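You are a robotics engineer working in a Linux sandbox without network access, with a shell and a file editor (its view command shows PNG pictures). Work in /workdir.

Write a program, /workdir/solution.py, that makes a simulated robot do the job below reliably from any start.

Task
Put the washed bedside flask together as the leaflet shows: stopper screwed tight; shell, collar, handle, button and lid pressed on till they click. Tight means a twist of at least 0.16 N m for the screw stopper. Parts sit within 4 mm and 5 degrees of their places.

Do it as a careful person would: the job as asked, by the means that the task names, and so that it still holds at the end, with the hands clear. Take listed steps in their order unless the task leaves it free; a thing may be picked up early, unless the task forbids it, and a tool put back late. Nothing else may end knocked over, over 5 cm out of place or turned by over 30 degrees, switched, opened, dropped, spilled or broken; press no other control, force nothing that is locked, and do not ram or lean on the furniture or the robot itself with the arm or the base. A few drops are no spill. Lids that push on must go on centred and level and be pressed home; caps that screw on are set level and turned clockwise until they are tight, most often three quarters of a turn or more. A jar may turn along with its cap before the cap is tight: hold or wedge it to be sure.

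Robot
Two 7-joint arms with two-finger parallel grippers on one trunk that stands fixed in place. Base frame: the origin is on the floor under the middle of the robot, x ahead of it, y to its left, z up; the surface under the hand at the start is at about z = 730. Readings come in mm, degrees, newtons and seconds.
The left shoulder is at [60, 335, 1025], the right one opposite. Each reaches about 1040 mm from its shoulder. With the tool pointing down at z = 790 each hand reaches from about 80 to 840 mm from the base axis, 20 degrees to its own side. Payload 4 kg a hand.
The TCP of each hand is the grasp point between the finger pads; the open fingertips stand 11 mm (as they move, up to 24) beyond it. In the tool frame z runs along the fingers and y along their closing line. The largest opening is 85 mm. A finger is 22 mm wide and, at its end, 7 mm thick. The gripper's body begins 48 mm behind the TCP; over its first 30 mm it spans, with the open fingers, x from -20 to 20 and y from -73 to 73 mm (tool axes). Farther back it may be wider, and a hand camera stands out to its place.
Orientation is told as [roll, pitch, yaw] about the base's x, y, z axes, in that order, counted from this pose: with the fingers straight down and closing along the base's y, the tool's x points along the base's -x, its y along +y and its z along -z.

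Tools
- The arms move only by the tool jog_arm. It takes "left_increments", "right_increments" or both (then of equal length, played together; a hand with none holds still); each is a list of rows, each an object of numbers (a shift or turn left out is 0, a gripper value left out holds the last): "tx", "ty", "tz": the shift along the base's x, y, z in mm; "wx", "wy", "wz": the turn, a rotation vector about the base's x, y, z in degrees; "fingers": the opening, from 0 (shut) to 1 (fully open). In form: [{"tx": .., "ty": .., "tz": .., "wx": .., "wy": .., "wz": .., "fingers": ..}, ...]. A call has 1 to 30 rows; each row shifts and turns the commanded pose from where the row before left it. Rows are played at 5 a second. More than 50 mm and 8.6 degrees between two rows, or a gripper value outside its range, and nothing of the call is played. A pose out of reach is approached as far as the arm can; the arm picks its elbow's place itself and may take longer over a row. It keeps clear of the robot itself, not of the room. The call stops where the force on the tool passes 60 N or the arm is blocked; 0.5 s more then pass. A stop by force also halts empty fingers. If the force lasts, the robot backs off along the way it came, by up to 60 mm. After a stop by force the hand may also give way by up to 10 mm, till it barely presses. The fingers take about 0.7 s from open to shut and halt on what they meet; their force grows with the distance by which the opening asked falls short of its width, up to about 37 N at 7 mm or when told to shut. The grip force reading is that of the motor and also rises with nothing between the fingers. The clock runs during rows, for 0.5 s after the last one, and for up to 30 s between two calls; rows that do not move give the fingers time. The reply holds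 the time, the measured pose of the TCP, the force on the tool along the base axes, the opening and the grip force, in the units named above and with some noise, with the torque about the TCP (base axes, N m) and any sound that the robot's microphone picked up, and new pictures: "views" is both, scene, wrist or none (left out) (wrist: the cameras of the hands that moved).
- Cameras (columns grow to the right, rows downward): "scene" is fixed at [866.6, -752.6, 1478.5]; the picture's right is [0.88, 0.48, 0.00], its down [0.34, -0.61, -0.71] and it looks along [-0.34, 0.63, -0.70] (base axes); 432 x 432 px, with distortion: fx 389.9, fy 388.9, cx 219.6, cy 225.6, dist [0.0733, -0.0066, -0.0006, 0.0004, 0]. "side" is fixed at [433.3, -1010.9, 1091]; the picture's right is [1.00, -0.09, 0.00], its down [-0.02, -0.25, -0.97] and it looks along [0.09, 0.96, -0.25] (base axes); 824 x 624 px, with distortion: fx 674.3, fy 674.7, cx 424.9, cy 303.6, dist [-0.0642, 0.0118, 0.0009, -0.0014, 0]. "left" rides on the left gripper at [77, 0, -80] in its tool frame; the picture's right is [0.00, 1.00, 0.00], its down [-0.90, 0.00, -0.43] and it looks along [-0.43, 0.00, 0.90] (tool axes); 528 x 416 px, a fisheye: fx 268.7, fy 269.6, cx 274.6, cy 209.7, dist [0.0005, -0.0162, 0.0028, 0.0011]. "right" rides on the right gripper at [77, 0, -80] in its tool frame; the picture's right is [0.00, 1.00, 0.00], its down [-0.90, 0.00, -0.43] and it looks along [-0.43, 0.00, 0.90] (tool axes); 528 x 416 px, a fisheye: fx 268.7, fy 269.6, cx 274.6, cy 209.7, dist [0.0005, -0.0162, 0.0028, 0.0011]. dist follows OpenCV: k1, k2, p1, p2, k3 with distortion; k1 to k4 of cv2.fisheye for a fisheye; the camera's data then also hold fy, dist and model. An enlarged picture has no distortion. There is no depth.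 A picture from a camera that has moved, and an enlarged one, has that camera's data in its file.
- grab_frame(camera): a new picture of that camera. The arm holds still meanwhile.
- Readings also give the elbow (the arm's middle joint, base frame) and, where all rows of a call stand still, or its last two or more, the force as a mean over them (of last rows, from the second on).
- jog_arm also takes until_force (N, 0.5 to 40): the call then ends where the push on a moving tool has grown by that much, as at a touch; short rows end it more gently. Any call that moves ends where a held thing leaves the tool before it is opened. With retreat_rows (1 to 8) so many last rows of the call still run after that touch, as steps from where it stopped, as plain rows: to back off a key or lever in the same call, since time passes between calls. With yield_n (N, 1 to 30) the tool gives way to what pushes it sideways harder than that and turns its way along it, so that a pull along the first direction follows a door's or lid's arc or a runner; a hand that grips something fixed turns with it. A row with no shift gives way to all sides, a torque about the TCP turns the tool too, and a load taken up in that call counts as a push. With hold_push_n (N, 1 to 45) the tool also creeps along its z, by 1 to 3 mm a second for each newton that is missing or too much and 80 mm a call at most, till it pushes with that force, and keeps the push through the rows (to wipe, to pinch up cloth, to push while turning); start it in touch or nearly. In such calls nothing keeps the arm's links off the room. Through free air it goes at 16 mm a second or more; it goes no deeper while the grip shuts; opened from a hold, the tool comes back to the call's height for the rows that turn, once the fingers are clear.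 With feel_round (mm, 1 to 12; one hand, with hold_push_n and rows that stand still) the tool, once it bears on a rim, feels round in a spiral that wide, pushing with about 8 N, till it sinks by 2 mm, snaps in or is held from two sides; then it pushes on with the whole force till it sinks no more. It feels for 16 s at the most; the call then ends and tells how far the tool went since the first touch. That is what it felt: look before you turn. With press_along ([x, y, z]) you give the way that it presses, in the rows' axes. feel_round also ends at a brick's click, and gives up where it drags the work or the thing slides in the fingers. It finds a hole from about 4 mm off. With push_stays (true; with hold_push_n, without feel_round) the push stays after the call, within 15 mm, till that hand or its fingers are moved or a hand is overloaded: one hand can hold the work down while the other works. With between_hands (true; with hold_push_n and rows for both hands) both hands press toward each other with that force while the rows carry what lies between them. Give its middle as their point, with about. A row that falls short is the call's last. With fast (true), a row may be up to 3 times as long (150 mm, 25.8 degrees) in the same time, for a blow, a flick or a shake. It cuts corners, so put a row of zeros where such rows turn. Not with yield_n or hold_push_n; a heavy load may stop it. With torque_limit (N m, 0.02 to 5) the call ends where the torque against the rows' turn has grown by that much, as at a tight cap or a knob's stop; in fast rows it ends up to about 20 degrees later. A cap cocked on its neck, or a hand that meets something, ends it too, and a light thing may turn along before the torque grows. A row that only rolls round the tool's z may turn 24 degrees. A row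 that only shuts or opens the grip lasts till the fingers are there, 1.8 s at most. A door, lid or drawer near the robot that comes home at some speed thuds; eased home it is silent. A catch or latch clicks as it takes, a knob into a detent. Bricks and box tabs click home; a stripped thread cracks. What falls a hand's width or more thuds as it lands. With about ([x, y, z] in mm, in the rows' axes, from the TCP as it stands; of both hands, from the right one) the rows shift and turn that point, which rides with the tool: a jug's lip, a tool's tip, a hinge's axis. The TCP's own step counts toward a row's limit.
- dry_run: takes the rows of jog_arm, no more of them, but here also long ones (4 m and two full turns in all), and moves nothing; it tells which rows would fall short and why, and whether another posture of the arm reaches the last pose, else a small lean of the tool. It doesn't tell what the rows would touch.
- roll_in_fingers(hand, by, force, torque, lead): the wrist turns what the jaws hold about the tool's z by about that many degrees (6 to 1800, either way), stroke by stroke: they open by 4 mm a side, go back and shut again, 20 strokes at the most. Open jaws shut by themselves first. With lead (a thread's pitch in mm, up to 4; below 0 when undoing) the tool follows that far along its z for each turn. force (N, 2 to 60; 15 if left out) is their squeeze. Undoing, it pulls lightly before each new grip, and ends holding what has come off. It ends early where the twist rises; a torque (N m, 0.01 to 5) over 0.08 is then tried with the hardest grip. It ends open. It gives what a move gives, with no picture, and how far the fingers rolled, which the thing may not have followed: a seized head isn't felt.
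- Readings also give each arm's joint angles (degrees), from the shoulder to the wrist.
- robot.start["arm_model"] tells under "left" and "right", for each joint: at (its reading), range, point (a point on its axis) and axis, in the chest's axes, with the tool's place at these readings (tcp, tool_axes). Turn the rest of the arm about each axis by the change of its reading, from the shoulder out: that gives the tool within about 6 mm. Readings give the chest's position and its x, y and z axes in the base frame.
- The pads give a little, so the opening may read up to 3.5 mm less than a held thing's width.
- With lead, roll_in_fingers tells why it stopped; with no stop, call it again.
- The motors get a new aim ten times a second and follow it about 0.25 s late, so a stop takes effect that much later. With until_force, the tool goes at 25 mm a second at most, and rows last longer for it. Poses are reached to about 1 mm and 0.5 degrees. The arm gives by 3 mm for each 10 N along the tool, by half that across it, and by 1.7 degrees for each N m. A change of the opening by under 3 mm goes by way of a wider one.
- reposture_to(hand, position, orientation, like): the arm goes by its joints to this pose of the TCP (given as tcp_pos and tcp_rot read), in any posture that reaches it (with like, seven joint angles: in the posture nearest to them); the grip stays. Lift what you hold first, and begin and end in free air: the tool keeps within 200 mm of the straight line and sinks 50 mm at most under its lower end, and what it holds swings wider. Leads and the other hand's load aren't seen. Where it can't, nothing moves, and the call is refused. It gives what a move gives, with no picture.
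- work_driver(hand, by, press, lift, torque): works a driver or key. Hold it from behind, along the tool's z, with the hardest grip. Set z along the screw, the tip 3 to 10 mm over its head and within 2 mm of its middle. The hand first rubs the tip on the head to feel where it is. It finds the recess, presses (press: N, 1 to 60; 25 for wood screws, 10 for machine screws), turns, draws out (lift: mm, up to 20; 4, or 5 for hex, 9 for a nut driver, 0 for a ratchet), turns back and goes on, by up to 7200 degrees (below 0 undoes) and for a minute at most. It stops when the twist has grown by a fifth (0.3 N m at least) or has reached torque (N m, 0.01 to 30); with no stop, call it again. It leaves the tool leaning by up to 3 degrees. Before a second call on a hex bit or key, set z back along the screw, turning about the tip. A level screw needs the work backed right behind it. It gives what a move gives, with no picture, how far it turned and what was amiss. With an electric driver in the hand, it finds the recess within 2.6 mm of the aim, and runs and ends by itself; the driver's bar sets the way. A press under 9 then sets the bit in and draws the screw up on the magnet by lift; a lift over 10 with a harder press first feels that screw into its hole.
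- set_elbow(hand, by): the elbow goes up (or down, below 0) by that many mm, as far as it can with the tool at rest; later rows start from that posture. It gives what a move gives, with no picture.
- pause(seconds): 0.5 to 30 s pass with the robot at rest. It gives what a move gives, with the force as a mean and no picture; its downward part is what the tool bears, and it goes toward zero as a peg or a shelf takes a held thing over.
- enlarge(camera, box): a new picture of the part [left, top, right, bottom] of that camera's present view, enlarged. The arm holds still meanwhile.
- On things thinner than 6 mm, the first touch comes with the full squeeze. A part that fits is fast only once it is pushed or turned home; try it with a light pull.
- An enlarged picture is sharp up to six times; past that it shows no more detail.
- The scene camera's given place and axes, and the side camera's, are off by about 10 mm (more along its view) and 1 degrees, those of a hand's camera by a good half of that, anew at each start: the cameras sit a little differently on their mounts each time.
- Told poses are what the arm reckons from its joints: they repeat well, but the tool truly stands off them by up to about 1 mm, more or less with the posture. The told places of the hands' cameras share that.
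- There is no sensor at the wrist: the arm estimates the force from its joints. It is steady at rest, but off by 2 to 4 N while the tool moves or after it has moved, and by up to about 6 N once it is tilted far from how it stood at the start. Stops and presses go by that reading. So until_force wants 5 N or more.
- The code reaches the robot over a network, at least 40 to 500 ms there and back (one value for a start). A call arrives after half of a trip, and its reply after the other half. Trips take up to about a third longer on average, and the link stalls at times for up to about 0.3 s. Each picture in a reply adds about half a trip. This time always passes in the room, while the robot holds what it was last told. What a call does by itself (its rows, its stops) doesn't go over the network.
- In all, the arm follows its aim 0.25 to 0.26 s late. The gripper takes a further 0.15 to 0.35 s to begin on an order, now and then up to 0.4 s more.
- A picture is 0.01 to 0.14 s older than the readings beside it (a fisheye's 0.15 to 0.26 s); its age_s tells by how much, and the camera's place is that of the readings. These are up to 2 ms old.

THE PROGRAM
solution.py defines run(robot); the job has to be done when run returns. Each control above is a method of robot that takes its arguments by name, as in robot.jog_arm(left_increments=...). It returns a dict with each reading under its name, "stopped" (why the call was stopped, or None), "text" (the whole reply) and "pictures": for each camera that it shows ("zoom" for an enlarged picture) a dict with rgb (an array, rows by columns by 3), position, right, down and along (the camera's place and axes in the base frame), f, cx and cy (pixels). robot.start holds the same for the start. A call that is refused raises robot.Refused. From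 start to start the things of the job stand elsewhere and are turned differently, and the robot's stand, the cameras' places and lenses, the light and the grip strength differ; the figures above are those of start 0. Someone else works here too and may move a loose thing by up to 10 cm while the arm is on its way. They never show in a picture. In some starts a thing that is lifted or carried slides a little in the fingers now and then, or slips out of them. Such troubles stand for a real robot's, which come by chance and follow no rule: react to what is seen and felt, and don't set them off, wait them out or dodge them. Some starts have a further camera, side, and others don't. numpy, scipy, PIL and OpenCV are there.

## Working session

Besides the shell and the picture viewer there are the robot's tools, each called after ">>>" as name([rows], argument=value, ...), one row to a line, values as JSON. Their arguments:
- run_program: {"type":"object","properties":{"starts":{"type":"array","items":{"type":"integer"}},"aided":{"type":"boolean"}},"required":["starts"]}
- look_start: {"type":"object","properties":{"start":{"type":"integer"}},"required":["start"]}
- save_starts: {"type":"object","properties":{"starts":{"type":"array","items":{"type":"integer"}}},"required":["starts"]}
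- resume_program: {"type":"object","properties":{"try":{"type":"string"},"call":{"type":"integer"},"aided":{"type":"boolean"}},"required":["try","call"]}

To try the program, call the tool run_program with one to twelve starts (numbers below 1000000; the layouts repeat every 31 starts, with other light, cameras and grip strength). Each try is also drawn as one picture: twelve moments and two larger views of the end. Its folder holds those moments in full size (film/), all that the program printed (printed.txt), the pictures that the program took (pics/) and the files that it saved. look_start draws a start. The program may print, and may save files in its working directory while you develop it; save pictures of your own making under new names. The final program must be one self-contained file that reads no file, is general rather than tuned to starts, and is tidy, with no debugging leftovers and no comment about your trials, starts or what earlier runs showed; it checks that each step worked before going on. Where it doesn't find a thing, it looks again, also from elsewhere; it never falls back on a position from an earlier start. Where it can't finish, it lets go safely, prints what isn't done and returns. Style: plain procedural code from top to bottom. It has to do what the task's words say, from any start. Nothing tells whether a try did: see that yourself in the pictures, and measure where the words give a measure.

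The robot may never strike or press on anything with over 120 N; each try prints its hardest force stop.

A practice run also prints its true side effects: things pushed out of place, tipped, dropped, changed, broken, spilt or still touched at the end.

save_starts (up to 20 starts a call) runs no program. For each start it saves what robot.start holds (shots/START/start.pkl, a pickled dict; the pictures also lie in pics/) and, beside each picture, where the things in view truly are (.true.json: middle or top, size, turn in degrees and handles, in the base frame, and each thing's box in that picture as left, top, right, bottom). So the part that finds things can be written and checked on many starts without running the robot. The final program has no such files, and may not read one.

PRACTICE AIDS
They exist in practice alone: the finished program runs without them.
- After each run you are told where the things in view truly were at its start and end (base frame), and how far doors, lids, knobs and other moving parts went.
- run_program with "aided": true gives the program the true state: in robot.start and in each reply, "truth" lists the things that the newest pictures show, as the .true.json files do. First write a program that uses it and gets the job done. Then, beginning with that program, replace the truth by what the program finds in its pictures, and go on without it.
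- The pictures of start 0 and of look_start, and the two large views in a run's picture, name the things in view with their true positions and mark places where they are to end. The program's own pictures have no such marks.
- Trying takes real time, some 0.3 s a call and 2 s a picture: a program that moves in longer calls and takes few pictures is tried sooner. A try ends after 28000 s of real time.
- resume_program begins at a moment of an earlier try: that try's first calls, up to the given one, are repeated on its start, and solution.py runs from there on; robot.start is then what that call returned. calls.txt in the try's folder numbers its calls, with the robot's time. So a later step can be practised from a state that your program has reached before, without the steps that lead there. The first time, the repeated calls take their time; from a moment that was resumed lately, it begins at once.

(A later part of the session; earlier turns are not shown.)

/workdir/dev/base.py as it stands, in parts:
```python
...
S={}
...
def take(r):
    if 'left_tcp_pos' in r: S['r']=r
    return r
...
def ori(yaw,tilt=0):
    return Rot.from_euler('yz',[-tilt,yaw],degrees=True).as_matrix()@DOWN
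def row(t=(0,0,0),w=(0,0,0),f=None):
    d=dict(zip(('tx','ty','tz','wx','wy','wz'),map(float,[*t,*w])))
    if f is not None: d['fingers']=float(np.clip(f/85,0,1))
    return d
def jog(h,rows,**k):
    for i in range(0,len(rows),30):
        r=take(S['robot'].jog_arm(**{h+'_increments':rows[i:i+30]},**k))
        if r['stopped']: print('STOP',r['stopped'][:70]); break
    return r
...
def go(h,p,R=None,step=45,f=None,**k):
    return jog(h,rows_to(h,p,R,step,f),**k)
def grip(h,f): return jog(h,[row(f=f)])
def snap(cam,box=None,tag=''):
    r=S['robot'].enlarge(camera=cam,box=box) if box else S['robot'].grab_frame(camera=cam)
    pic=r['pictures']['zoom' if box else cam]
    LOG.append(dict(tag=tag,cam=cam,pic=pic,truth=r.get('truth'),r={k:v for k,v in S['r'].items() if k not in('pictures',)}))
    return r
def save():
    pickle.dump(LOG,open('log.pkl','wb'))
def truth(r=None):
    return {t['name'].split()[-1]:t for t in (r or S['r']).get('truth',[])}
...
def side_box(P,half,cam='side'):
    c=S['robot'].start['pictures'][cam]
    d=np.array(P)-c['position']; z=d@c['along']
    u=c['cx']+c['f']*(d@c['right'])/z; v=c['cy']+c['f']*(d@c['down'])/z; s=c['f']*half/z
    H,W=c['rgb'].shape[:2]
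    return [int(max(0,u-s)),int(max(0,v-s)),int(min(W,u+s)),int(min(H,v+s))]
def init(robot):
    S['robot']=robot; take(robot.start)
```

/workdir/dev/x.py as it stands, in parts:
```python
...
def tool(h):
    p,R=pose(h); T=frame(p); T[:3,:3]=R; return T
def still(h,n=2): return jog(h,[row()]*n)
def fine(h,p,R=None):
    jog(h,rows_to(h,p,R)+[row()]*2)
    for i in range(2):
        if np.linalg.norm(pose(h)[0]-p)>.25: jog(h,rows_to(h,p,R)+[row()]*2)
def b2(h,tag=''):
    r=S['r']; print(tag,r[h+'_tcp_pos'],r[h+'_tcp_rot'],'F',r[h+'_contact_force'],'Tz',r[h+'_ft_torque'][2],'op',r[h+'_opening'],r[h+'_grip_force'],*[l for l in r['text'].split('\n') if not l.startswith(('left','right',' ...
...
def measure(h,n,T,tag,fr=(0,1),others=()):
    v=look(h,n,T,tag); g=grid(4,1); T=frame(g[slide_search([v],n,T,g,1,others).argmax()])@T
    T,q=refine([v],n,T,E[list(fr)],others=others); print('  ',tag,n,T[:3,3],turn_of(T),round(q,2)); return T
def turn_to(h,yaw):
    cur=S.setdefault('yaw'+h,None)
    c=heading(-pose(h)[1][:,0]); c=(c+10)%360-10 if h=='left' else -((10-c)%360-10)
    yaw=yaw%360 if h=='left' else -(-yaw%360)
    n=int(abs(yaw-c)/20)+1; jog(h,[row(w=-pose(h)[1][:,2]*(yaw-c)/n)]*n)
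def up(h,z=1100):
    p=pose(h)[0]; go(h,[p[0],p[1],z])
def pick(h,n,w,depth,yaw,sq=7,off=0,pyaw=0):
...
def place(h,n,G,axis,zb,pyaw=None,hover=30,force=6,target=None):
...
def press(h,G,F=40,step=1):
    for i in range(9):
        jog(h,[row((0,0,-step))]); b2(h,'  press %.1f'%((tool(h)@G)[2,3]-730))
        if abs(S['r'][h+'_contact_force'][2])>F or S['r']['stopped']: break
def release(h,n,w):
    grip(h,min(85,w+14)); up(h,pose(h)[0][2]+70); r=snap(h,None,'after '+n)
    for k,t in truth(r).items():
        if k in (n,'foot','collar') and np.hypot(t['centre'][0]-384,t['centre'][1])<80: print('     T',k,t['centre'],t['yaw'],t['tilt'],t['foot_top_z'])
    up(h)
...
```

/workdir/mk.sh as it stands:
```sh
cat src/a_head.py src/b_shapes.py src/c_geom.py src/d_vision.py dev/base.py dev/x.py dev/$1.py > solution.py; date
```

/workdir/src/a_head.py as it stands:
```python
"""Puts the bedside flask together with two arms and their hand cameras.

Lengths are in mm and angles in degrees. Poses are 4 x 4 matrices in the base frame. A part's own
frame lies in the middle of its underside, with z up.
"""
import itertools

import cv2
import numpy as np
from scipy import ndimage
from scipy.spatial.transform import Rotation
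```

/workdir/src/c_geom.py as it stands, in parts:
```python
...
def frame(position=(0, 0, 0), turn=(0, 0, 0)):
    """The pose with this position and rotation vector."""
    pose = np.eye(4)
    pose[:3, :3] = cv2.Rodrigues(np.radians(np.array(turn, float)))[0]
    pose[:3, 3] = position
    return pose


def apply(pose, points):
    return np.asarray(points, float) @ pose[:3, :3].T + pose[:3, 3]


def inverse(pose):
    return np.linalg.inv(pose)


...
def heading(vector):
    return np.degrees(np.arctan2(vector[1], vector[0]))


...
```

```bash
cd /workdir
grep -c snap runs/006_start29/printed.txt; sed -n 31p runs/006_start29/printed.txt | cut -c200-
cat >> dev/x.py <<'EOF'
def click(h,G,F=14):
    for i in range(14):
        if 'snap' in S['r']['text'] or 'click' in S['r']['text'] or S['r'][h+'_contact_force'][2]>F: break
        jog(h,[row((0,0,-.7))]); b2(h,'  click %.1f'%((tool(h)@G)[2,3]-730))
def tr(*names):
    T=truth(); return ' '.join(f"{n}:{T[n]['yaw']},{T[n]['foot_top_z'][0]}" for n in names if n in T)
EOF
cat > dev/e4.py <<'EOF'
def run(robot):
    init(robot)
    ax=np.array([384.2,1.2]); h='right'
    try:
        G=pick(h,'handle',17.6,9,-90,sq=18,off=-8,pyaw=-89.6)
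        turn_to(h,90)
        at=lambda C,x,z:C@frame([62.9+x,0,29.8-107+z])@inverse(G)
        C=frame([*ax,882],[0,0,90]); T=at(C,50,40); go(h,[T[0,3],T[1,3],1100]); fine(h,T[:3,3],T[:3,:3])
        C=measure(h,'collar',C,'target',(0,1,5),others=[('handle',tool(h)@G)])
        T=at(C,50,23); go(h,T[:3,3],T[:3,:3]);T=at(C,0,23); fine(h,T[:3,3],T[:3,:3])
        jog(h,[row((0,0,-1))]*18,until_force=5); b2(h,'touch %.1f'%((tool(h)@G)[2,3]-730)); click(h,G,10); release(h,'handle',18)
        S['cyaw']=90
        G=pick(h,'strainer',37.6,8,180,sq=40); ax=place(h,'strainer',G,ax,887.6,hover=65,target=('collar',882)); release(h,'strainer',38)
        G=pick(h,'stopper',45.8,16,-20,sq=50); ax=place(h,'stopper',G,ax,937.6,hover=28,target=('collar',882))
        print('SCREW from t',S['r']['t'])
        for i in range(11):
            r=jog(h,[row(w=(0,0,-10))]*3,hold_push_n=8,torque_limit=.4); b2(h,'%.1f '%((tool(h)@G)[2,3]-730)+tr('stopper','collar','foot'))
            if r['stopped']: break
    finally: save()
EOF
sh mk.sh e4
```

```text
2
 lies on the row's line, as far along as the tool got heard: snap stopped in row 30 (left hand): the force on the tool changed by as much as was asked; the commanded pose now lies on the row's line, as far along as the tool got
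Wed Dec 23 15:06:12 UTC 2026
```

>>> resume_program(try="runs/006_start29", call=260, aided=true)

```text
start 29: the program ran to its end; ended at 507 s after 100 calls; force stops 0; side effects: vac stopper is still touched; picture: runs/008_start29/film.png
truly, at the start (base frame, mm): flask foot middle [384.0, 3.0, 741.0], turned -153.0 degrees; rubber cushion middle [427.0, 254.0, 742.0], turned 176.0 degrees; glass liner middle [387.0, -184.0, 811.0], turned -94.0 degrees; cork spacer middle [457.0, 170.0, 740.0], turned 158.0 degrees; neck seal middle [547.0, 198.0, 737.0], turned 103.0 degrees; tea strainer middle [352.0, -90.0, 764.0], turned 87.0 degrees; steel shell middle [557.0, 107.0, 805.0], turned -81.0 degrees; spout collar middle [571.0, -255.0, 762.0], turned 96.0 degrees; flask handle middle [503.0, -68.0, 788.0], turned -90.0 degrees; screw stopper middle [626.0, -154.0, 747.0], turned -100.0 degrees; pour button middle [376.0, 196.0, 741.0], turned 91.0 degrees; steel lid middle [327.0, -335.0, 753.0], turned 50.0 degrees; shampoo bottle middle [490.0, -455.0, 794.0], turned -85.0 degrees; leaflet middle [786.0, -46.0, 863.0], turned -92.0 degrees; shower gel bottle middle [360.0, -450.0, 794.0], turned -87.0 degrees; drip dish middle [585.0, -515.0, 739.0], turned -88.0 degrees
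truly, at the end (base frame, mm): flask foot middle [385.0, 3.0, 741.0], turned -154.0 degrees; glass liner middle [384.0, 2.0, 847.0], turned -99.0 degrees; neck seal middle [385.0, 3.0, 925.0], turned 100.0 degrees; tea strainer middle [385.0, 3.0, 922.0], turned 83.0 degrees; steel shell middle [385.0, 3.0, 817.0], turned -82.0 degrees; spout collar middle [385.0, 7.0, 914.0], turned 87.0 degrees; flask handle middle [389.0, 66.0, 865.0], turned 86.0 degrees; screw stopper middle [385.0, 3.0, 958.0], turned -70.0 degrees; pour button middle [376.0, 196.0, 741.0], turned 91.0 degrees; steel lid middle [327.0, -335.0, 753.0], turned 50.0 degrees; leaflet middle [786.0, -46.0, 863.0], turned -92.0 degrees
hand): the force on the tool changed by as mu
touch 158.2 [384.5, 2.8, 971.7] [-0.6, -0.2, 179.7] F [1.6, -0.5, 1.2] Tz -0.03 op 37.8 25.6
     T foot [385.0, 3.0, 741.0] -151.0 0 [730.0, 753.0]
     T strainer [385.0, 3.0, 922.0] 86.0 0 [888.0, 956.0]
     T collar [385.0, 7.0, 914.0] 90.0 0 [882.0, 946.0]
gripped [625.4, -152.8, 769.5] [-0.1, 0.2, -20.0] F [0.3, -0.6, 2.8] Tz -0.09 op 45.1 24.5
   grip stopper [ 625.27 -152.59  730.  ] [0. 0. 0.] 0.83
   in hand [ 0.05  0.22 39.5 ]
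   held expected [412.42  -7.08 990.2 ] [ 0.03 -0.22 -0.  ]
   held stopper [412.45  -7.2  989.63] [ 0.07 -0.14 -0.  ] 0.82
   target collar [384.26   3.04 881.6 ] [ 0.  0. 90.] 0.7
hover [384.9, 2.7, 1005.3] [-0.1, 0.7, -20.0] F [-0.9, 0.5, 1.8] Tz -0.04 op 45.1 24.8
STOP stopped in row 22 (right hand): the force on the tool changed by as mu
touch 214.7 [384.3, 2.8, 984.2] [-0.2, 0.7, -20.0] F [0.3, -0.2, 3.2] Tz -0.05 op 45.1 24.6
SCREW from t 490.9
214.3 stopper:-130.0,944.0 collar:87.0,882.0 foot:-153.0,730.0 [384.4, 3.1, 983.8] [0.0, 0.6, -50.1] F [2.0, 0.2, 5.3] Tz -0.05 op 45.1 24.7
213.9 stopper:-159.0,944.0 collar:87.0,882.0 foot:-153.0,730.0 [384.9, 3.4, 983.4] [-0.1, 0.6, -79.8] F [1.6, -0.4, 6.6] Tz -0.07 op 45.1 25.0
213.5 stopper:170.0,943.0 collar:87.0,882.0 foot:-153.0,730.0 [384.7, 3.2, 983.0] [-0.1, 0.8, -109.9] F [1.7, 0.8, 6.9] Tz -0.11 op 45.1 24.7
213.2 stopper:140.0,943.0 collar:87.0,882.0 foot:-153.0,730.0 [384.9, 2.9, 982.7] [-0.3, 0.8, -140.0] F [-1.5, 0.8, 6.9] Tz 0.01 op 45.1 24.7
212.9 stopper:110.0,943.0 collar:87.0,882.0 foot:-153.0,730.0 [384.8, 2.6, 982.4] [-0.3, 0.7, -169.9] F [-1.6, 0.1, 7.8] Tz -0.05 op 45.1 24.4
212.5 stopper:80.0,942.0 collar:87.0,882.0 foot:-154.0,730.0 [385.2, 2.7, 982.0] [-0.2, 0.5, 160.0] F [-1.6, 0.6, 6.0] Tz -0.01 op 45.1 24.3
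212.3 stopper:50.0,942.0 collar:87.0,882.0 foot:-154.0,730.0 [384.8, 2.8, 981.8] [-0.3, 0.7, 129.9] F [2.0, -0.5, 7.9] Tz 0.01 op 45.1 24.9
212.0 stopper:20.0,942.0 collar:87.0,882.0 foot:-154.0,730.0 [385.0, 2.9, 981.5] [-0.2, 0.6, 100.0] F [0.4, -0.9, 7.3] Tz 0.01 op 45.1 24.9
211.5 stopper:-10.0,941.0 collar:87.0,882.0 foot:-154.0,730.0 [384.6, 2.8, 981.0] [-0.2, 0.4, 70.0] F [-0.3, -0.5, 6.9] Tz -0.02 op 45.1 24.3
211.2 stopper:-40.0,941.0 collar:87.0,882.0 foot:-154.0,730.0 [384.4, 3.2, 980.7] [-0.2, 0.4, 39.9] F [0.7, -0.6, 8.1] Tz -0.03 op 45.1 25.2
211.0 stopper:-70.0,941.0 collar:87.0,882.0 foot:-154.0,730.0 [384.5, 2.9, 980.5] [0.0, 0.3, 10.0] F [0.2, -1.1, 9.2] Tz -0.02 op 45.1 24.5
```

```bash
cd /workdir; D=$(ls -d runs/* | tail -1); echo $D; tail -13 $D/calls.txt | head -3; grep -E "click|touch" $D/printed.txt | cut -c1-170
```

```text
runs/008_start29
348 485.6 s jog_arm
349 490.9 s jog_arm
350 492.4 s jog_arm
touch 79.3 [384.9, 56.3, 941.9] [-0.1, 0.0, 88.9] F [0.8, -0.4, 1.7] Tz 0.01 op 17.9 24.8
  click 79.6 [384.9, 56.3, 942.2] [-0.1, 0.0, 88.9] F [0.1, -0.4, 2.0] Tz -0.03 op 17.9 24.4
  click 78.4 [384.9, 56.5, 941.0] [-0.1, 0.0, 88.9] F [1.9, 0.1, 1.9] Tz 0.06 op 17.9 24.9
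  click 77.7 [384.8, 56.8, 940.3] [-0.2, 0.1, 88.9] F [1.1, -1.2, 4.1] Tz -0.01 op 17.9 24.8
  click 77.5 [384.9, 56.6, 940.1] [-0.2, 0.0, 88.9] F [1.1, -1.7, 5.2] Tz 0.0 op 17.9 24.8
  click 77.4 [384.9, 56.6, 940.0] [-0.2, 0.0, 88.9] F [0.9, -1.0, 5.6] Tz 0.0 op 17.9 24.5
  click 76.5 [384.6, 56.8, 939.1] [-0.3, 0.1, 88.9] F [0.6, -0.6, 6.6] Tz -0.03 op 17.9 24.6 heard: snap
touch 158.2 [384.5, 2.8, 971.7] [-0.6, -0.2, 179.7] F [1.6, -0.5, 1.2] Tz -0.03 op 37.8 25.6
touch 214.7 [384.3, 2.8, 984.2] [-0.2, 0.7, -20.0] F [0.3, -0.2, 3.2] Tz -0.05 op 45.1 24.6
```

```bash
cd /workdir
cat > dev/e5.py <<'EOF'
def run(robot):
    init(robot)
    h='right'; G=inverse(tool(h))@frame([384.5,2.9,941.0])
    try:
        grip(h,58); jog(h,[row(w=(0,0,20))]*14); still(h); grip(h,0); still(h,3); b2(h,'regrip'); snap(h)
        y0=truth()['foot']['yaw']
        for i in range(28):
            r=jog(h,[row(w=(0,0,-5))]*2+[row()]*2,hold_push_n=8); b2(h,'%.1f '%((tool(h)@G)[2,3]-730)+tr('stopper','collar','foot'))
            if r['stopped'] or abs(truth()['foot']['yaw']-y0)>12: break
        for F in (14,20):
            r=jog(h,[row()]*3+[row(w=(0,0,-3))]*4+[row()]*2,hold_push_n=F); b2(h,'%.1f '%((tool(h)@G)[2,3]-730)+tr('stopper','collar','foot'))
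    finally: save()
EOF
sh mk.sh e5; tail -1 runs/008_start29/calls.txt
```

```text
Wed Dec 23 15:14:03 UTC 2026
360 507.2 s jog_arm
```

>>> resume_program(try="runs/008_start29", call=360, aided=true)

```text
start 29: the program ran to its end; ended at 556 s after 29 calls; force stops 0; side effects: vac stopper is still touched; picture: runs/009_start29/film.png
truly, at the start (base frame, mm): flask foot middle [384.0, 3.0, 741.0], turned -153.0 degrees; rubber cushion middle [427.0, 254.0, 742.0], turned 176.0 degrees; glass liner middle [387.0, -184.0, 811.0], turned -94.0 degrees; cork spacer middle [457.0, 170.0, 740.0], turned 158.0 degrees; neck seal middle [547.0, 198.0, 737.0], turned 103.0 degrees; tea strainer middle [352.0, -90.0, 764.0], turned 87.0 degrees; steel shell middle [557.0, 107.0, 805.0], turned -81.0 degrees; spout collar middle [571.0, -255.0, 762.0], turned 96.0 degrees; flask handle middle [503.0, -68.0, 788.0], turned -90.0 degrees; screw stopper middle [626.0, -154.0, 747.0], turned -100.0 degrees; pour button middle [376.0, 196.0, 741.0], turned 91.0 degrees; steel lid middle [327.0, -335.0, 753.0], turned 50.0 degrees; shampoo bottle middle [490.0, -455.0, 794.0], turned -85.0 degrees; leaflet middle [786.0, -46.0, 863.0], turned -92.0 degrees; shower gel bottle middle [360.0, -450.0, 794.0], turned -87.0 degrees; drip dish middle [585.0, -515.0, 739.0], turned -88.0 degrees
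truly, at the end (base frame, mm): flask foot middle [386.0, 3.0, 741.0], turned -178.0 degrees; glass liner middle [385.0, 3.0, 847.0], turned -123.0 degrees; neck seal middle [386.0, 3.0, 925.0], turned 77.0 degrees; tea strainer middle [386.0, 3.0, 922.0], turned 58.0 degrees; steel shell middle [386.0, 3.0, 817.0], turned -107.0 degrees; spout collar middle [388.0, 7.0, 914.0], turned 62.0 degrees; flask handle middle [416.0, 59.0, 865.0], turned 61.0 degrees; screw stopper middle [386.0, 3.0, 955.0], turned 66.0 degrees; pour button middle [376.0, 196.0, 741.0], turned 91.0 degrees; steel lid middle [327.0, -335.0, 753.0], turned 50.0 degrees; leaflet middle [786.0, -46.0, 863.0], turned -92.0 degrees
[385.2, 3.1, 975.6] [-0.2, 0.7, -129.7] F [-0.3, -0.6, 7.5] Tz -0.09 op 45.4 24.5
206.1 stopper:-140.0,940.0 collar:86.0,882.0 foot:-155.0,730.0 [385.2, 3.0, 975.5] [-0.3, 0.8, -140.0] F [-1.3, -2.2, 7.5] Tz 0.07 op 45.4 25.2
206.0 stopper:-150.0,940.0 collar:86.0,882.0 foot:-155.0,730.0 [385.0, 3.1, 975.4] [-0.2, 0.8, -149.9] F [-0.7, -2.6, 8.4] Tz 0.03 op 45.4 24.7
205.9 stopper:-160.0,940.0 collar:86.0,882.0 foot:-155.0,730.0 [385.2, 3.1, 975.3] [-0.2, 0.6, -159.9] F [0.6, -0.3, 6.9] Tz 0.03 op 45.4 24.0
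205.8 stopper:-170.0,940.0 collar:86.0,882.0 foot:-155.0,730.0 [385.0, 3.1, 975.2] [-0.2, 0.7, -169.8] F [1.3, -1.3, 8.6] Tz -0.02 op 45.4 25.2
205.7 stopper:-180.0,939.0 collar:86.0,882.0 foot:-155.0,730.0 [385.1, 3.0, 975.1] [-0.3, 0.7, 180.0] F [2.3, -1.5, 7.2] Tz -0.04 op 45.4 24.6
205.6 stopper:170.0,939.0 collar:86.0,882.0 foot:-155.0,730.0 [385.0, 3.1, 975.0] [-0.2, 0.7, 170.1] F [0.1, -0.8, 8.5] Tz 0.02 op 45.4 24.9
205.5 stopper:160.0,939.0 collar:86.0,882.0 foot:-155.0,730.0 [384.9, 3.1, 974.9] [-0.2, 0.7, 160.2] F [0.3, -1.1, 7.8] Tz 0.04 op 45.4 25.0
205.3 stopper:150.0,939.0 collar:86.0,882.0 foot:-155.0,730.0 [385.3, 3.2, 974.7] [-0.1, 0.5, 150.2] F [0.5, 1.2, 8.4] Tz -0.08 op 45.4 24.1
205.2 stopper:141.0,939.0 collar:85.0,882.0 foot:-155.0,730.0 [385.0, 3.2, 974.6] [-0.2, 0.6, 140.3] F [0.8, 0.3, 8.9] Tz -0.11 op 45.4 25.1
205.1 stopper:130.0,939.0 collar:85.0,882.0 foot:-155.0,730.0 [385.1, 3.3, 974.5] [-0.2, 0.6, 130.2] F [-0.9, -2.7, 7.4] Tz -0.04 op 45.4 24.8
205.2 stopper:120.0,939.0 collar:85.0,882.0 foot:-155.0,730.0 [384.5, 2.9, 974.6] [-0.3, 0.6, 120.1] F [1.2, 1.2, 9.6] Tz 0.01 op 45.4 24.8
205.1 stopper:110.0,939.0 collar:85.0,882.0 foot:-155.0,730.0 [384.9, 3.2, 974.5] [-0.2, 0.6, 110.0] F [0.6, -0.5, 9.1] Tz -0.11 op 45.4 25.4
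205.0 stopper:100.0,939.0 collar:85.0,882.0 foot:-155.0,730.0 [384.7, 3.3, 974.4] [-0.3, 0.6, 100.2] F [0.3, -1.6, 8.2] Tz 0.01 op 45.4 25.2
205.0 stopper:90.0,939.0 collar:79.0,882.0 foot:-162.0,730.0 [384.5, 3.3, 974.4] [-0.2, 0.5, 90.2] F [0.5, -2.0, 6.4] Tz 0.05 op 45.4 25.1
204.9 stopper:80.0,939.0 collar:71.0,882.0 foot:-169.0,730.0 [384.6, 2.8, 974.3] [-0.2, 0.4, 80.1] F [-1.5, -1.9, 9.1] Tz 0.04 op 45.4 24.4
204.6 stopper:69.0,938.0 collar:63.0,882.0 foot:-176.0,730.0 [385.4, 3.4, 974.0] [-0.2, 0.2, 68.2] F [-0.1, 1.7, 15.5] Tz 0.04 op 45.4 25.0 heard: pop
199.3 stopper:66.0,938.0 collar:62.0,882.0 foot:-178.0,730.0 [386.0, 2.9, 968.7] [-0.1, 0.3, 56.3] F [0.5, -0.5, 20.4] Tz 0.07 op 45.1 23.9
```

```bash
cd /workdir; D=$(ls -d runs/* | tail -1); echo $D; wc -l $D/printed.txt
```

```text
runs/009_start29
24 runs/009_start29/printed.txt
```

```bash
cd /workdir
cat > dev/e6.py <<'EOF'
def run(robot):
    init(robot)
    h='right'; G=inverse(tool(h))@frame([384.5,2.9,941.0])
    try:
        grip(h,58); jog(h,[row((0,0,-1),(0,0,0))]+[row(w=(0,0,20))]*14); still(h); b2(h,'open'); fine(h,[384.7,3,980.5]); grip(h,0); b2(h,'regrip'); snap(h)
        r=jog(h,[row((0,0,-4/18),(0,0,-20))]*8); b2(h,tr('stopper','collar','foot'))
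        C=frame([384.8,3,882],[0,0,truth()['collar']['yaw']]); y=heading(C[:,0]); l='left'
        R=ori(y,-70); p=apply(C,[84,0,36])
        go(l,p-R[:,2]*130,ori(y),f=30); go(l,p-R[:,2]*90,R); b2(l); fine(l,p,R); b2(l); print(S['r']['left_joint angles'])
        snap('side',side_box([385,40,960],170))
        F0=np.array(take(robot.pause(seconds=1))['left_contact_force']); print(F0)
        for i in range(30):
            r=jog(h,[row(w=(0,0,-3))]); ex=[l for l in r['text'].split('\n') if l.startswith(('heard','stop'))]
            r=take(robot.pause(seconds=.6)); F=(np.array(r['left_contact_force'])-F0)@C[:3,:3]
            print(r['right_tcp_rot'][2],tr('stopper','collar','handle','foot'),F,r['right_contact_force'],r['right_ft_torque'][2],ex)
            if ex or abs(F[1])>7: break
    finally: save()
EOF
sh mk.sh e6
```

```text
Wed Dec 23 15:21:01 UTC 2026
```

>>> resume_program(try="runs/008_start29", call=360, aided=true)

```text
start 29: the program crashed; ended at 536 s after 14 calls; force stops 0; side effects: vac stopper is still touched; picture: runs/010_start29/film.png
truly, at the start (base frame, mm): flask foot middle [384.0, 3.0, 741.0], turned -153.0 degrees; rubber cushion middle [427.0, 254.0, 742.0], turned 176.0 degrees; glass liner middle [387.0, -184.0, 811.0], turned -94.0 degrees; cork spacer middle [457.0, 170.0, 740.0], turned 158.0 degrees; neck seal middle [547.0, 198.0, 737.0], turned 103.0 degrees; tea strainer middle [352.0, -90.0, 764.0], turned 87.0 degrees; steel shell middle [557.0, 107.0, 805.0], turned -81.0 degrees; spout collar middle [571.0, -255.0, 762.0], turned 96.0 degrees; flask handle middle [503.0, -68.0, 788.0], turned -90.0 degrees; screw stopper middle [626.0, -154.0, 747.0], turned -100.0 degrees; pour button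 middle [376.0, 196.0, 741.0], turned 91.0 degrees; steel lid middle [327.0, -335.0, 753.0], turned 50.0 degrees; shampoo bottle middle [490.0, -455.0, 794.0], turned -85.0 degrees; leaflet middle [786.0, -46.0, 863.0], turned -92.0 degrees; shower gel bottle middle [360.0, -450.0, 794.0], turned -87.0 degrees; drip dish middle [585.0, -515.0, 739.0], turned -88.0 degrees
truly, at the end (base frame, mm): flask foot middle [384.0, 3.0, 742.0], turned 149.0 degrees; steel shell middle [384.0, 2.0, 817.0], turned -140.0 degrees; spout collar middle [388.0, 4.0, 914.0], turned 29.0 degrees; flask handle middle [439.0, 33.0, 865.0], turned 28.0 degrees; screw stopper middle [384.0, 2.0, 957.0], turned 130.0 degrees; pour button middle [376.0, 196.0, 741.0], turned 91.0 degrees; steel lid middle [327.0, -335.0, 753.0], turned 50.0 degrees; leaflet middle [786.0, -46.0, 863.0], turned -92.0 degrees
open [384.3, 2.7, 975.5] [-0.1, 0.4, -70.0] F [-1.0, -0.2, 1.4] Tz -0.03 op 58.2 0.1
regrip [384.6, 2.8, 979.9] [-0.1, 0.4, -70.0] F [1.0, -1.0, 1.0] Tz -0.1 op 45.4 24.5
stopper:130.0,940.0 collar:29.0,882.0 foot:148.0,730.0 [384.0, 2.9, 979.0] [-0.2, 0.4, 129.9] F [0.7, 0.9, -0.9] Tz -0.04 op 45.4 24.5
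 [540.2, 90.4, 953.0] [-0.6, 50.6, 28.8] F [-0.7, -3.0, 0.9] Tz -0.25 op 30.1 0.1
 [458.6, 42.8, 918.3] [0.3, 70.0, 29.3] F [-0.9, -3.2, 1.3] Tz -0.34 op 30.1 0.0
[170.4, -85.9, 103.6, 51.2, 11.9, 106.4, 105.0]
Traceback (most recent call last):
  File "solution.py", line 447, in run
    snap('side',side_box([385,40,960],170))
                ~~~~~~~~^^^^^^^^^^^^^^^^^^
  File "solution.py", line 358, in side_box
    c=S['robot'].start['pictures'][cam]
      ~~~~~~~~~~~~~~~~~~~~~~~~~~~~^^^^^
KeyError: 'side'
```

```bash
cd /workdir; D=$(ls -d runs/* | tail -1); echo $D; head -9 $D/printed.txt; cp $(ls $D/pics/*zoom.png | tail -1) v/a.png
```

```text
runs/010_start29
open [384.3, 2.7, 975.5] [-0.1, 0.4, -70.0] F [-1.0, -0.2, 1.4] Tz -0.03 op 58.2 0.1
regrip [384.6, 2.8, 979.9] [-0.1, 0.4, -70.0] F [1.0, -1.0, 1.0] Tz -0.1 op 45.4 24.5
stopper:130.0,940.0 collar:29.0,882.0 foot:148.0,730.0 [384.0, 2.9, 979.0] [-0.2, 0.4, 129.9] F [0.7, 0.9, -0.9] Tz -0.04 op 45.4 24.5
 [540.2, 90.4, 953.0] [-0.6, 50.6, 28.8] F [-0.7, -3.0, 0.9] Tz -0.25 op 30.1 0.1
 [458.6, 42.8, 918.3] [0.3, 70.0, 29.3] F [-0.9, -3.2, 1.3] Tz -0.34 op 30.1 0.0
[170.4, -85.9, 103.6, 51.2, 11.9, 106.4, 105.0]
Traceback (most recent call last):
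cp: missing destination file operand after 'v/a.png'
Try 'cp --help' for more information.
```

View /workdir/v/a.png

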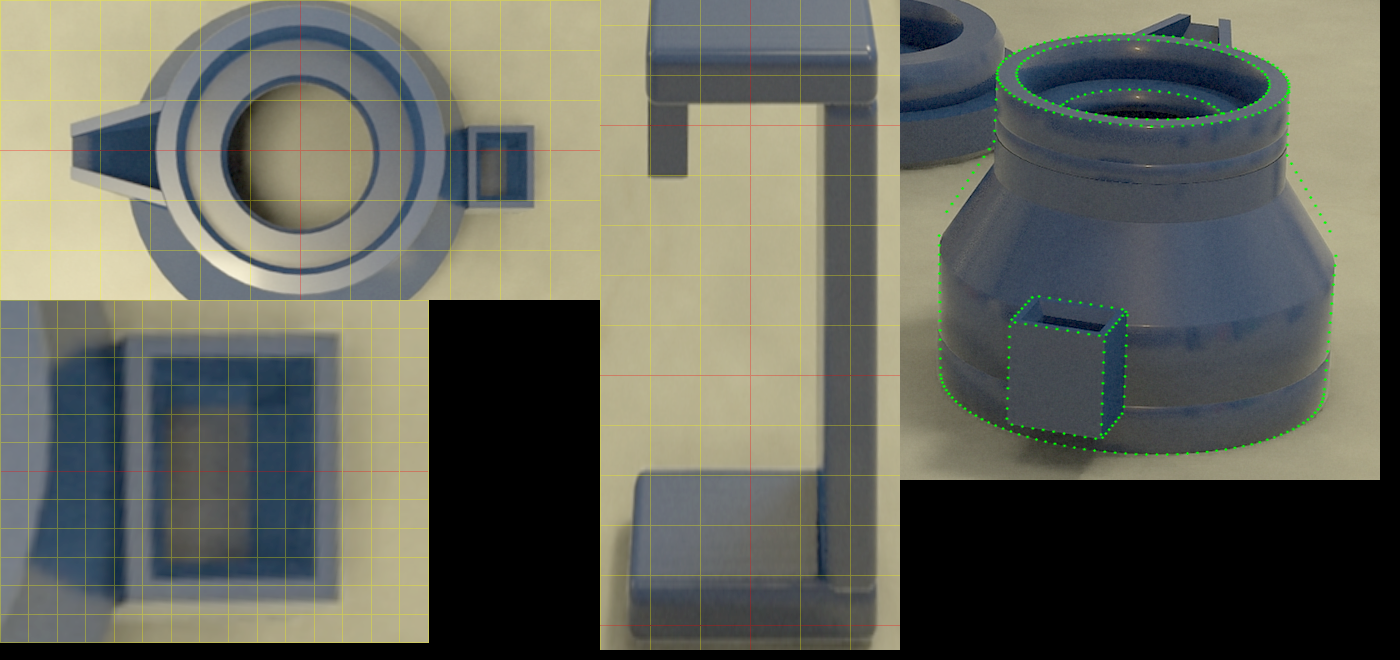

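```bash
cd /workdir
cat > dev/e6.py <<'EOF'
def run(robot):
    init(robot)
    h='right'; G=inverse(tool(h))@frame([384.5,2.9,941.0])
    try:
        jog(h,[row((0,0,4))]); grip(h,58); jog(h,[row(w=(0,0,20))]*14); fine(h,[384.7,3,980.5]); grip(h,0); b2(h,'regrip'); snap(h); still(h,1)
        C=frame([384.8,3,882],[0,0,truth()['collar']['yaw']]); y=heading(C[:,0]); l='left'
        R=ori(y,-70); p=apply(C,[84,0,36]); print(S['r']['left_joint angles'])
        go(l,p-R[:,2]*130+[150,0,0],ori(y+40,-20),f=30); go(l,p-R[:,2]*90,R); b2(l); fine(l,p,R); b2(l); print(S['r']['left_joint angles'])
        snap('side')
        r=jog(h,[row((0,0,-4/18),(0,0,-20))]*8); b2(h,tr('stopper','collar','foot'))
        F0=np.array(take(robot.pause(seconds=1))['left_contact_force']); print(F0)
        for i in range(30):
            r=jog(h,[row(w=(0,0,-4))]); ex=[l for l in r['text'].split('\n') if l.startswith(('heard','stop'))]
            r=take(robot.pause(seconds=.6)); F=(np.array(r['left_contact_force'])-F0)@C[:3,:3]
            print(r['right_tcp_rot'][2],[truth()[k]['yaw'] for k in('stopper','collar','handle','foot') if k in truth()],F,r['right_contact_force'],r['right_ft_torque'][2],ex)
            if ex or abs(F[1])>7: break
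    finally: save()
EOF
sh mk.sh e6
```

```text
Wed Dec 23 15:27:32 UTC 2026
```

>>> resume_program(try="runs/008_start29", call=360, aided=true)

```text
start 29: the program ran to its end; ended at 580 s after 55 calls; force stops 0; side effects: vac handle is still touched; vac stopper is still touched; picture: runs/011_start29/film.png
truly, at the start (base frame, mm): flask foot middle [384.0, 3.0, 741.0], turned -153.0 degrees; rubber cushion middle [427.0, 254.0, 742.0], turned 176.0 degrees; glass liner middle [387.0, -184.0, 811.0], turned -94.0 degrees; cork spacer middle [457.0, 170.0, 740.0], turned 158.0 degrees; neck seal middle [547.0, 198.0, 737.0], turned 103.0 degrees; tea strainer middle [352.0, -90.0, 764.0], turned 87.0 degrees; steel shell middle [557.0, 107.0, 805.0], turned -81.0 degrees; spout collar middle [571.0, -255.0, 762.0], turned 96.0 degrees; flask handle middle [503.0, -68.0, 788.0], turned -90.0 degrees; screw stopper middle [626.0, -154.0, 747.0], turned -100.0 degrees; pour button middle [376.0, 196.0, 741.0], turned 91.0 degrees; steel lid middle [327.0, -335.0, 753.0], turned 50.0 degrees; shampoo bottle middle [490.0, -455.0, 794.0], turned -85.0 degrees; leaflet middle [786.0, -46.0, 863.0], turned -92.0 degrees; shower gel bottle middle [360.0, -450.0, 794.0], turned -87.0 degrees; drip dish middle [585.0, -515.0, 739.0], turned -88.0 degrees
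truly, at the end (base frame, mm): flask foot middle [374.0, 5.0, 743.0], turned -164.0 degrees; steel shell middle [377.0, 5.0, 818.0], turned -92.0 degrees; spout collar middle [381.0, 7.0, 915.0], turned 77.0 degrees; flask handle middle [393.0, 66.0, 866.0], turned 76.0 degrees; screw stopper middle [382.0, 3.0, 957.0], turned 67.0 degrees; pour button middle [376.0, 196.0, 741.0], turned 91.0 degrees; steel lid middle [327.0, -335.0, 753.0], turned 50.0 degrees; leaflet middle [786.0, -46.0, 863.0], turned -92.0 degrees
regrip [384.8, 3.1, 979.8] [0.0, 0.6, -69.9] F [0.4, -0.4, 1.9] Tz -0.12 op 45.4 25.0
[78.9, -34.9, 54.7, 105.0, 28.2, 96.1, -26.6]
 [396.2, 171.0, 949.9] [-1.2, 70.2, 85.4] F [2.5, -0.1, 2.0] Tz -0.41 op 30.1 0.2
 [391.3, 86.9, 918.0] [0.1, 70.0, 86.6] F [2.1, -1.0, 1.5] Tz -0.45 op 30.1 0.1
[124.9, -102.4, 81.4, 126.5, 60.3, 41.4, 36.0]
stopper:130.0,939.0 collar:82.0,882.0 foot:-159.0,730.0 [384.8, 2.8, 978.4] [-0.1, 0.6, 130.0] F [-1.0, -0.3, 2.5] Tz -0.06 op 45.4 24.3
[ 1.  -1.1 -0.1]
126.1 [126.0, 82.0, 81.0, -159.0] [ 0.23 -0.39  0.  ] [0.3, -0.8, 2.5] 0.01 []
122.1 [122.0, 82.0, 81.0, -159.0] [ 0.05 -0.7   0.5 ] [-0.7, 1.9, 0.9] -0.07 []
118.3 [118.0, 82.0, 81.0, -159.0] [ 0.25 -0.68  0.6 ] [1.4, 1.6, 0.4] -0.04 []
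114.1 [114.0, 82.0, 81.0, -159.0] [-0.14 -0.81  0.8 ] [0.4, 1.6, 2.2] -0.01 []
110.1 [110.0, 82.0, 81.0, -159.0] [-0.26 -0.52  0.9 ] [1.9, 0.3, 2.8] -0.09 []
106.1 [106.0, 82.0, 81.0, -159.0] [ 0.02 -0.3   0.6 ] [1.6, -0.1, 2.1] -0.02 []
102.3 [102.0, 82.0, 81.0, -159.0] [ 0.25 -0.68  0.8 ] [-0.2, 0.3, 2.5] 0.02 []
98.2 [98.0, 82.0, 81.0, -159.0] [ 0.08 -1.1   1.7 ] [0.6, 0.5, 0.4] -0.04 []
94.2 [94.0, 81.0, 80.0, -159.0] [ 0.89 -1.24  1.3 ] [0.5, -2.7, 2.0] 0.1 []
90.3 [90.0, 81.0, 80.0, -159.0] [ 0.95 -2.14  1.8 ] [0.4, -2.0, 1.6] 0.15 []
86.3 [86.0, 81.0, 80.0, -160.0] [ 0.27 -2.49  1.2 ] [-2.3, -2.7, 1.9] 0.15 []
82.5 [83.0, 80.0, 79.0, -160.0] [-0.84 -2.26  0.9 ] [-1.8, -1.4, 1.3] 0.2 []
78.7 [79.0, 80.0, 79.0, -160.0] [-1.06 -2.08  0.9 ] [-1.5, -1.9, 1.1] 0.23 []
74.7 [75.0, 80.0, 79.0, -161.0] [-0.03 -3.91  0.4 ] [-3.0, -0.4, 2.4] 0.12 []
70.8 [71.0, 80.0, 79.0, -161.0] [-0.63 -3.85  0.5 ] [-2.7, -0.1, 0.1] 0.27 []
67.1 [69.0, 78.0, 77.0, -163.0] [ 0.38 -5.39  0.1 ] [-5.5, -0.6, 2.3] 0.32 []
63.1 [68.0, 77.0, 76.0, -164.0] [ 0.58 -6.88  0.  ] [-4.8, -1.7, 1.1] 0.44 []
58.9 [69.0, 78.0, 78.0, -162.0] [ 0.77 -5.26  1.5 ] [-6.9, -0.3, 0.1] 0.32 []
55.2 [67.0, 77.0, 76.0, -164.0] [-0.77 -7.67  1.1 ] [-4.4, 0.9, 1.6] 0.55 []
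```

```bash
cd /workdir; D=$(ls -d runs/* | tail -1); echo $D; head -9 $D/printed.txt; tail -1 $D/calls.txt; cp $(ls $D/pics/*side.png | tail -1) v/a.png
```

```text
runs/011_start29
regrip [384.8, 3.1, 979.8] [0.0, 0.6, -69.9] F [0.4, -0.4, 1.9] Tz -0.12 op 45.4 25.0
[78.9, -34.9, 54.7, 105.0, 28.2, 96.1, -26.6]
 [396.2, 171.0, 949.9] [-1.2, 70.2, 85.4] F [2.5, -0.1, 2.0] Tz -0.41 op 30.1 0.2
 [391.3, 86.9, 918.0] [0.1, 70.0, 86.6] F [2.1, -1.0, 1.5] Tz -0.45 op 30.1 0.1
[124.9, -102.4, 81.4, 126.5, 60.3, 41.4, 36.0]
stopper:130.0,939.0 collar:82.0,882.0 foot:-159.0,730.0 [384.8, 2.8, 978.4] [-0.1, 0.6, 130.0] F [-1.0, -0.3, 2.5] Tz -0.06 op 45.4 24.3
[ 1.  -1.1 -0.1]
126.1 [126.0, 82.0, 81.0, -159.0] [ 0.23 -0.39  0.  ] [0.3, -0.8, 2.5] 0.01 []
122.1 [122.0, 82.0, 81.0, -159.0] [ 0.05 -0.7   0.5 ] [-0.7, 1.9, 0.9] -0.07 []
415 580.1 s pause
```

View /workdir/v/a.png

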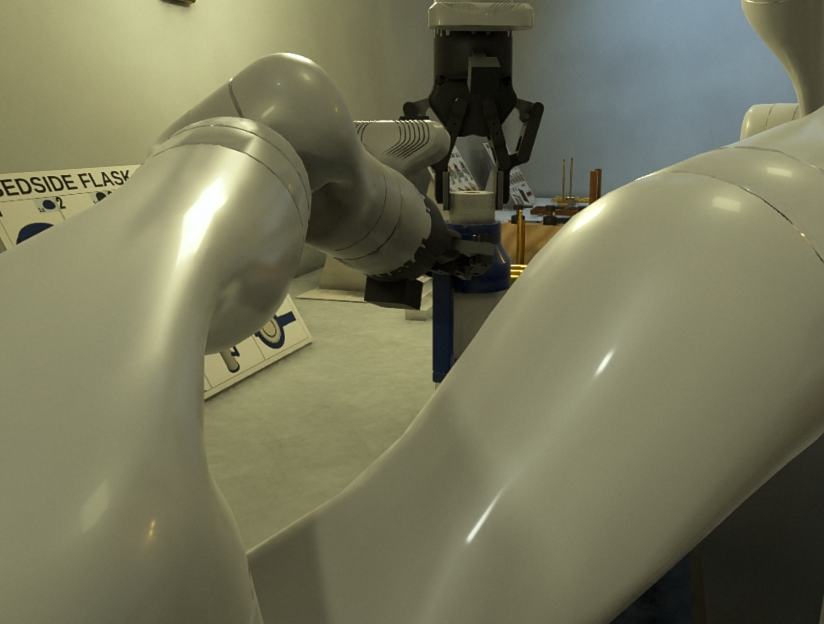

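```bash
cd /workdir
cat > dev/e7.py <<'EOF'
def run(robot):
    init(robot)
    h='right'; l='left'; ax=np.array([384.7,3])
    try:
        jog(h,[row((0,0,4))]); grip(h,58); jog(h,[row(w=(0,0,20))]*14); fine(h,[384.7,3,980.5]); grip(h,0)
        C=frame([384.8,3,882],[0,0,87]); y=87
        R=ori(y,-70); p=apply(C,[84,0,36])
        go(l,p-R[:,2]*130+[150,0,0],ori(y+40,-20),f=30); go(l,p-R[:,2]*90,R); go(l,p,R)
        r=jog(h,[row((0,0,-4/18),(0,0,-20))]*9+[row(w=(0,0,-4))]*9); b2(h); jog(h,[row(w=(0,0,2))]); grip(h,58); up(h)
        go(l,p-R[:,2]*90,R); go(l,[450,350,1100],ori(180)); S['cyaw']=80
        h='left'; G=pick(h,'button',21.6,9,180,sq=40); ax=place(h,'button',G,ax,961,hover=20,target=('stopper',938.5),force=5); click(h,G); press(h,G,7); release(h,'button',22)
        h='right'; G=pick(h,'lid',58,25,180,sq=60); ax=place(h,'lid',G,ax,945,hover=45,target=('stopper',938.5),force=5); click(h,G); press(h,G,7); release(h,'lid',58)
        print('T1',S['r']['t'])
        # friction and pop tests
        fine(h,[*ax,985],ori(180)); grip(h,0); F0=np.array(take(robot.pause(seconds=1))['right_contact_force']); jog(h,[row((0,0,2))]*8); b2(h,'lift '+tr('foot','lid')); print(np.array(take(robot.pause(seconds=1))['right_contact_force'])-F0)
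        jog(h,[row((0,0,-2))]*8); grip(h,72); up(h); snap('side',[250,150,650,500])
    finally: save()
EOF
sh mk.sh e7
```

```text
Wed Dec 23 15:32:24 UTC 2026
```

>>> resume_program(try="runs/008_start29", call=360, aided=true)

```text
start 29: the program ran to its end; ended at 672 s after 117 calls; force stops 0; side effects: vac button on the floor; picture: runs/012_start29/film.png
truly, at the start (base frame, mm): flask foot middle [384.0, 3.0, 741.0], turned -153.0 degrees; rubber cushion middle [427.0, 254.0, 742.0], turned 176.0 degrees; glass liner middle [387.0, -184.0, 811.0], turned -94.0 degrees; cork spacer middle [457.0, 170.0, 740.0], turned 158.0 degrees; neck seal middle [547.0, 198.0, 737.0], turned 103.0 degrees; tea strainer middle [352.0, -90.0, 764.0], turned 87.0 degrees; steel shell middle [557.0, 107.0, 805.0], turned -81.0 degrees; spout collar middle [571.0, -255.0, 762.0], turned 96.0 degrees; flask handle middle [503.0, -68.0, 788.0], turned -90.0 degrees; screw stopper middle [626.0, -154.0, 747.0], turned -100.0 degrees; pour button middle [376.0, 196.0, 741.0], turned 91.0 degrees; steel lid middle [327.0, -335.0, 753.0], turned 50.0 degrees; shampoo bottle middle [490.0, -455.0, 794.0], turned -85.0 degrees; leaflet middle [786.0, -46.0, 863.0], turned -92.0 degrees; shower gel bottle middle [360.0, -450.0, 794.0], turned -87.0 degrees; drip dish middle [585.0, -515.0, 739.0], turned -88.0 degrees
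truly, at the end (base frame, mm): flask foot middle [400.0, 1.0, 741.0], turned -147.0 degrees; steel shell middle [400.0, 1.0, 817.0], turned -75.0 degrees; spout collar middle [400.0, 5.0, 914.0], turned 94.0 degrees; flask handle middle [396.0, 64.0, 865.0], turned 93.0 degrees; screw stopper middle [400.0, 1.0, 955.0], turned 87.0 degrees; pour button middle [407.0, 180.0, 11.0], turned -53.0 degrees; steel lid middle [362.0, 68.0, 759.0], turned 87.0 degrees
ress 268.7 [366.6, 22.0, 1036.2] [1.6, 0.9, -179.2] F [-0.5, -1.5, -1.7] Tz 0.09 op 22.1 24.7
  press 267.7 [366.8, 21.6, 1035.2] [1.6, 0.8, -179.2] F [-0.7, -2.0, -0.1] Tz 0.08 op 22.1 24.9
  press 266.9 [366.6, 21.8, 1034.4] [1.6, 0.9, -179.2] F [-0.5, -1.7, -0.9] Tz 0.05 op 22.1 24.6
  press 265.8 [366.6, 21.8, 1033.3] [1.6, 0.9, -179.2] F [-0.9, -1.0, -1.1] Tz 0.09 op 22.1 24.7
     T foot [398.0, -2.0, 741.0] -145.0 0 [730.0, 753.0]
     T collar [398.0, 2.0, 914.0] 95.0 0 [882.0, 946.0]
gripped [327.1, -335.0, 771.2] [-0.1, -0.4, -180.0] F [1.2, -0.7, -0.1] Tz -0.1 op 57.6 24.6
   grip lid [ 327.42 -334.94  730.  ] [0. 0. 0.] 0.83
   in hand [ 0.61  0.01 41.2 ]
   held expected [ 355.57    5.43 1014.9 ] [ 0.1 -0.2  0.3]
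   held lid [ 355.72    5.6  1014.57] [ 0.12 -0.2   0.3 ] 0.85
   target stopper [388.25  10.54 937.85] [ 0.  0. 80.] 0.17
hover [387.7, 10.6, 1031.2] [0.1, -0.6, -179.6] F [0.6, -1.2, 1.0] Tz -0.07 op 57.6 24.2
STOP stopped in row 14 (right hand): the force on the tool changed by as mu
touch 242.1 [387.7, 11.1, 1013.3] [0.1, -0.6, -179.7] F [0.6, -1.8, 2.2] Tz -0.02 op 57.6 25.1
  click 242.1 [387.7, 11.2, 1013.3] [0.1, -0.5, -179.7] F [0.4, -1.2, 3.8] Tz 0.01 op 57.6 24.8
  click 242.0 [387.7, 11.1, 1013.2] [0.1, -0.4, -179.7] F [0.7, -1.2, 3.9] Tz 0.0 op 57.6 24.4
  click 242.0 [387.7, 11.2, 1013.2] [0.1, -0.4, -179.7] F [0.3, -1.2, 5.5] Tz 0.03 op 57.6 25.0
  click 242.0 [387.7, 11.3, 1013.2] [0.1, -0.4, -179.7] F [0.2, -1.2, 7.7] Tz 0.01 op 57.6 24.2
  click 242.0 [387.8, 11.3, 1013.2] [0.1, -0.4, -179.7] F [0.6, -1.1, 7.3] Tz 0.02 op 57.6 24.6
  click 241.9 [387.8, 11.4, 1013.1] [0.2, -0.3, -179.7] F [-0.2, -1.2, 9.0] Tz 0.02 op 57.6 24.7
  click 241.9 [387.5, 11.3, 1013.1] [0.2, -0.2, -179.7] F [-0.1, -1.1, 11.1] Tz -0.06 op 57.6 24.5
  click 241.9 [387.7, 11.5, 1013.1] [0.2, -0.3, -179.7] F [0.9, -1.6, 10.8] Tz -0.06 op 57.6 24.9
  click 241.8 [387.8, 11.6, 1013.0] [0.3, -0.2, -179.7] F [1.3, -1.6, 12.9] Tz -0.01 op 57.6 24.9
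  click 241.8 [387.6, 11.5, 1013.0] [0.2, -0.1, -179.7] F [0.8, -1.4, 14.8] Tz -0.02 op 57.6 24.1
  press 241.8 [387.6, 11.5, 1013.0] [0.2, -0.1, -179.7] F [1.3, -1.2, 15.0] Tz -0.04 op 57.6 24.9
     T foot [399.0, -1.0, 741.0] -147.0 0 [730.0, 753.0]
     T collar [399.0, 2.0, 914.0] 93.0 0 [882.0, 946.0]
     T lid [362.0, 66.0, 759.0] 87.0 90 [718.0, 800.0]
T1 654.8
lift foot:-147.0,744.0 lid:87.0,718.0 [388.5, 11.2, 1000.2] [0.0, 0.1, 179.6] F [0.8, -0.7, -3.8] Tz -0.09 op 45.4 24.9
[ 2.   1.  -8.1]
```

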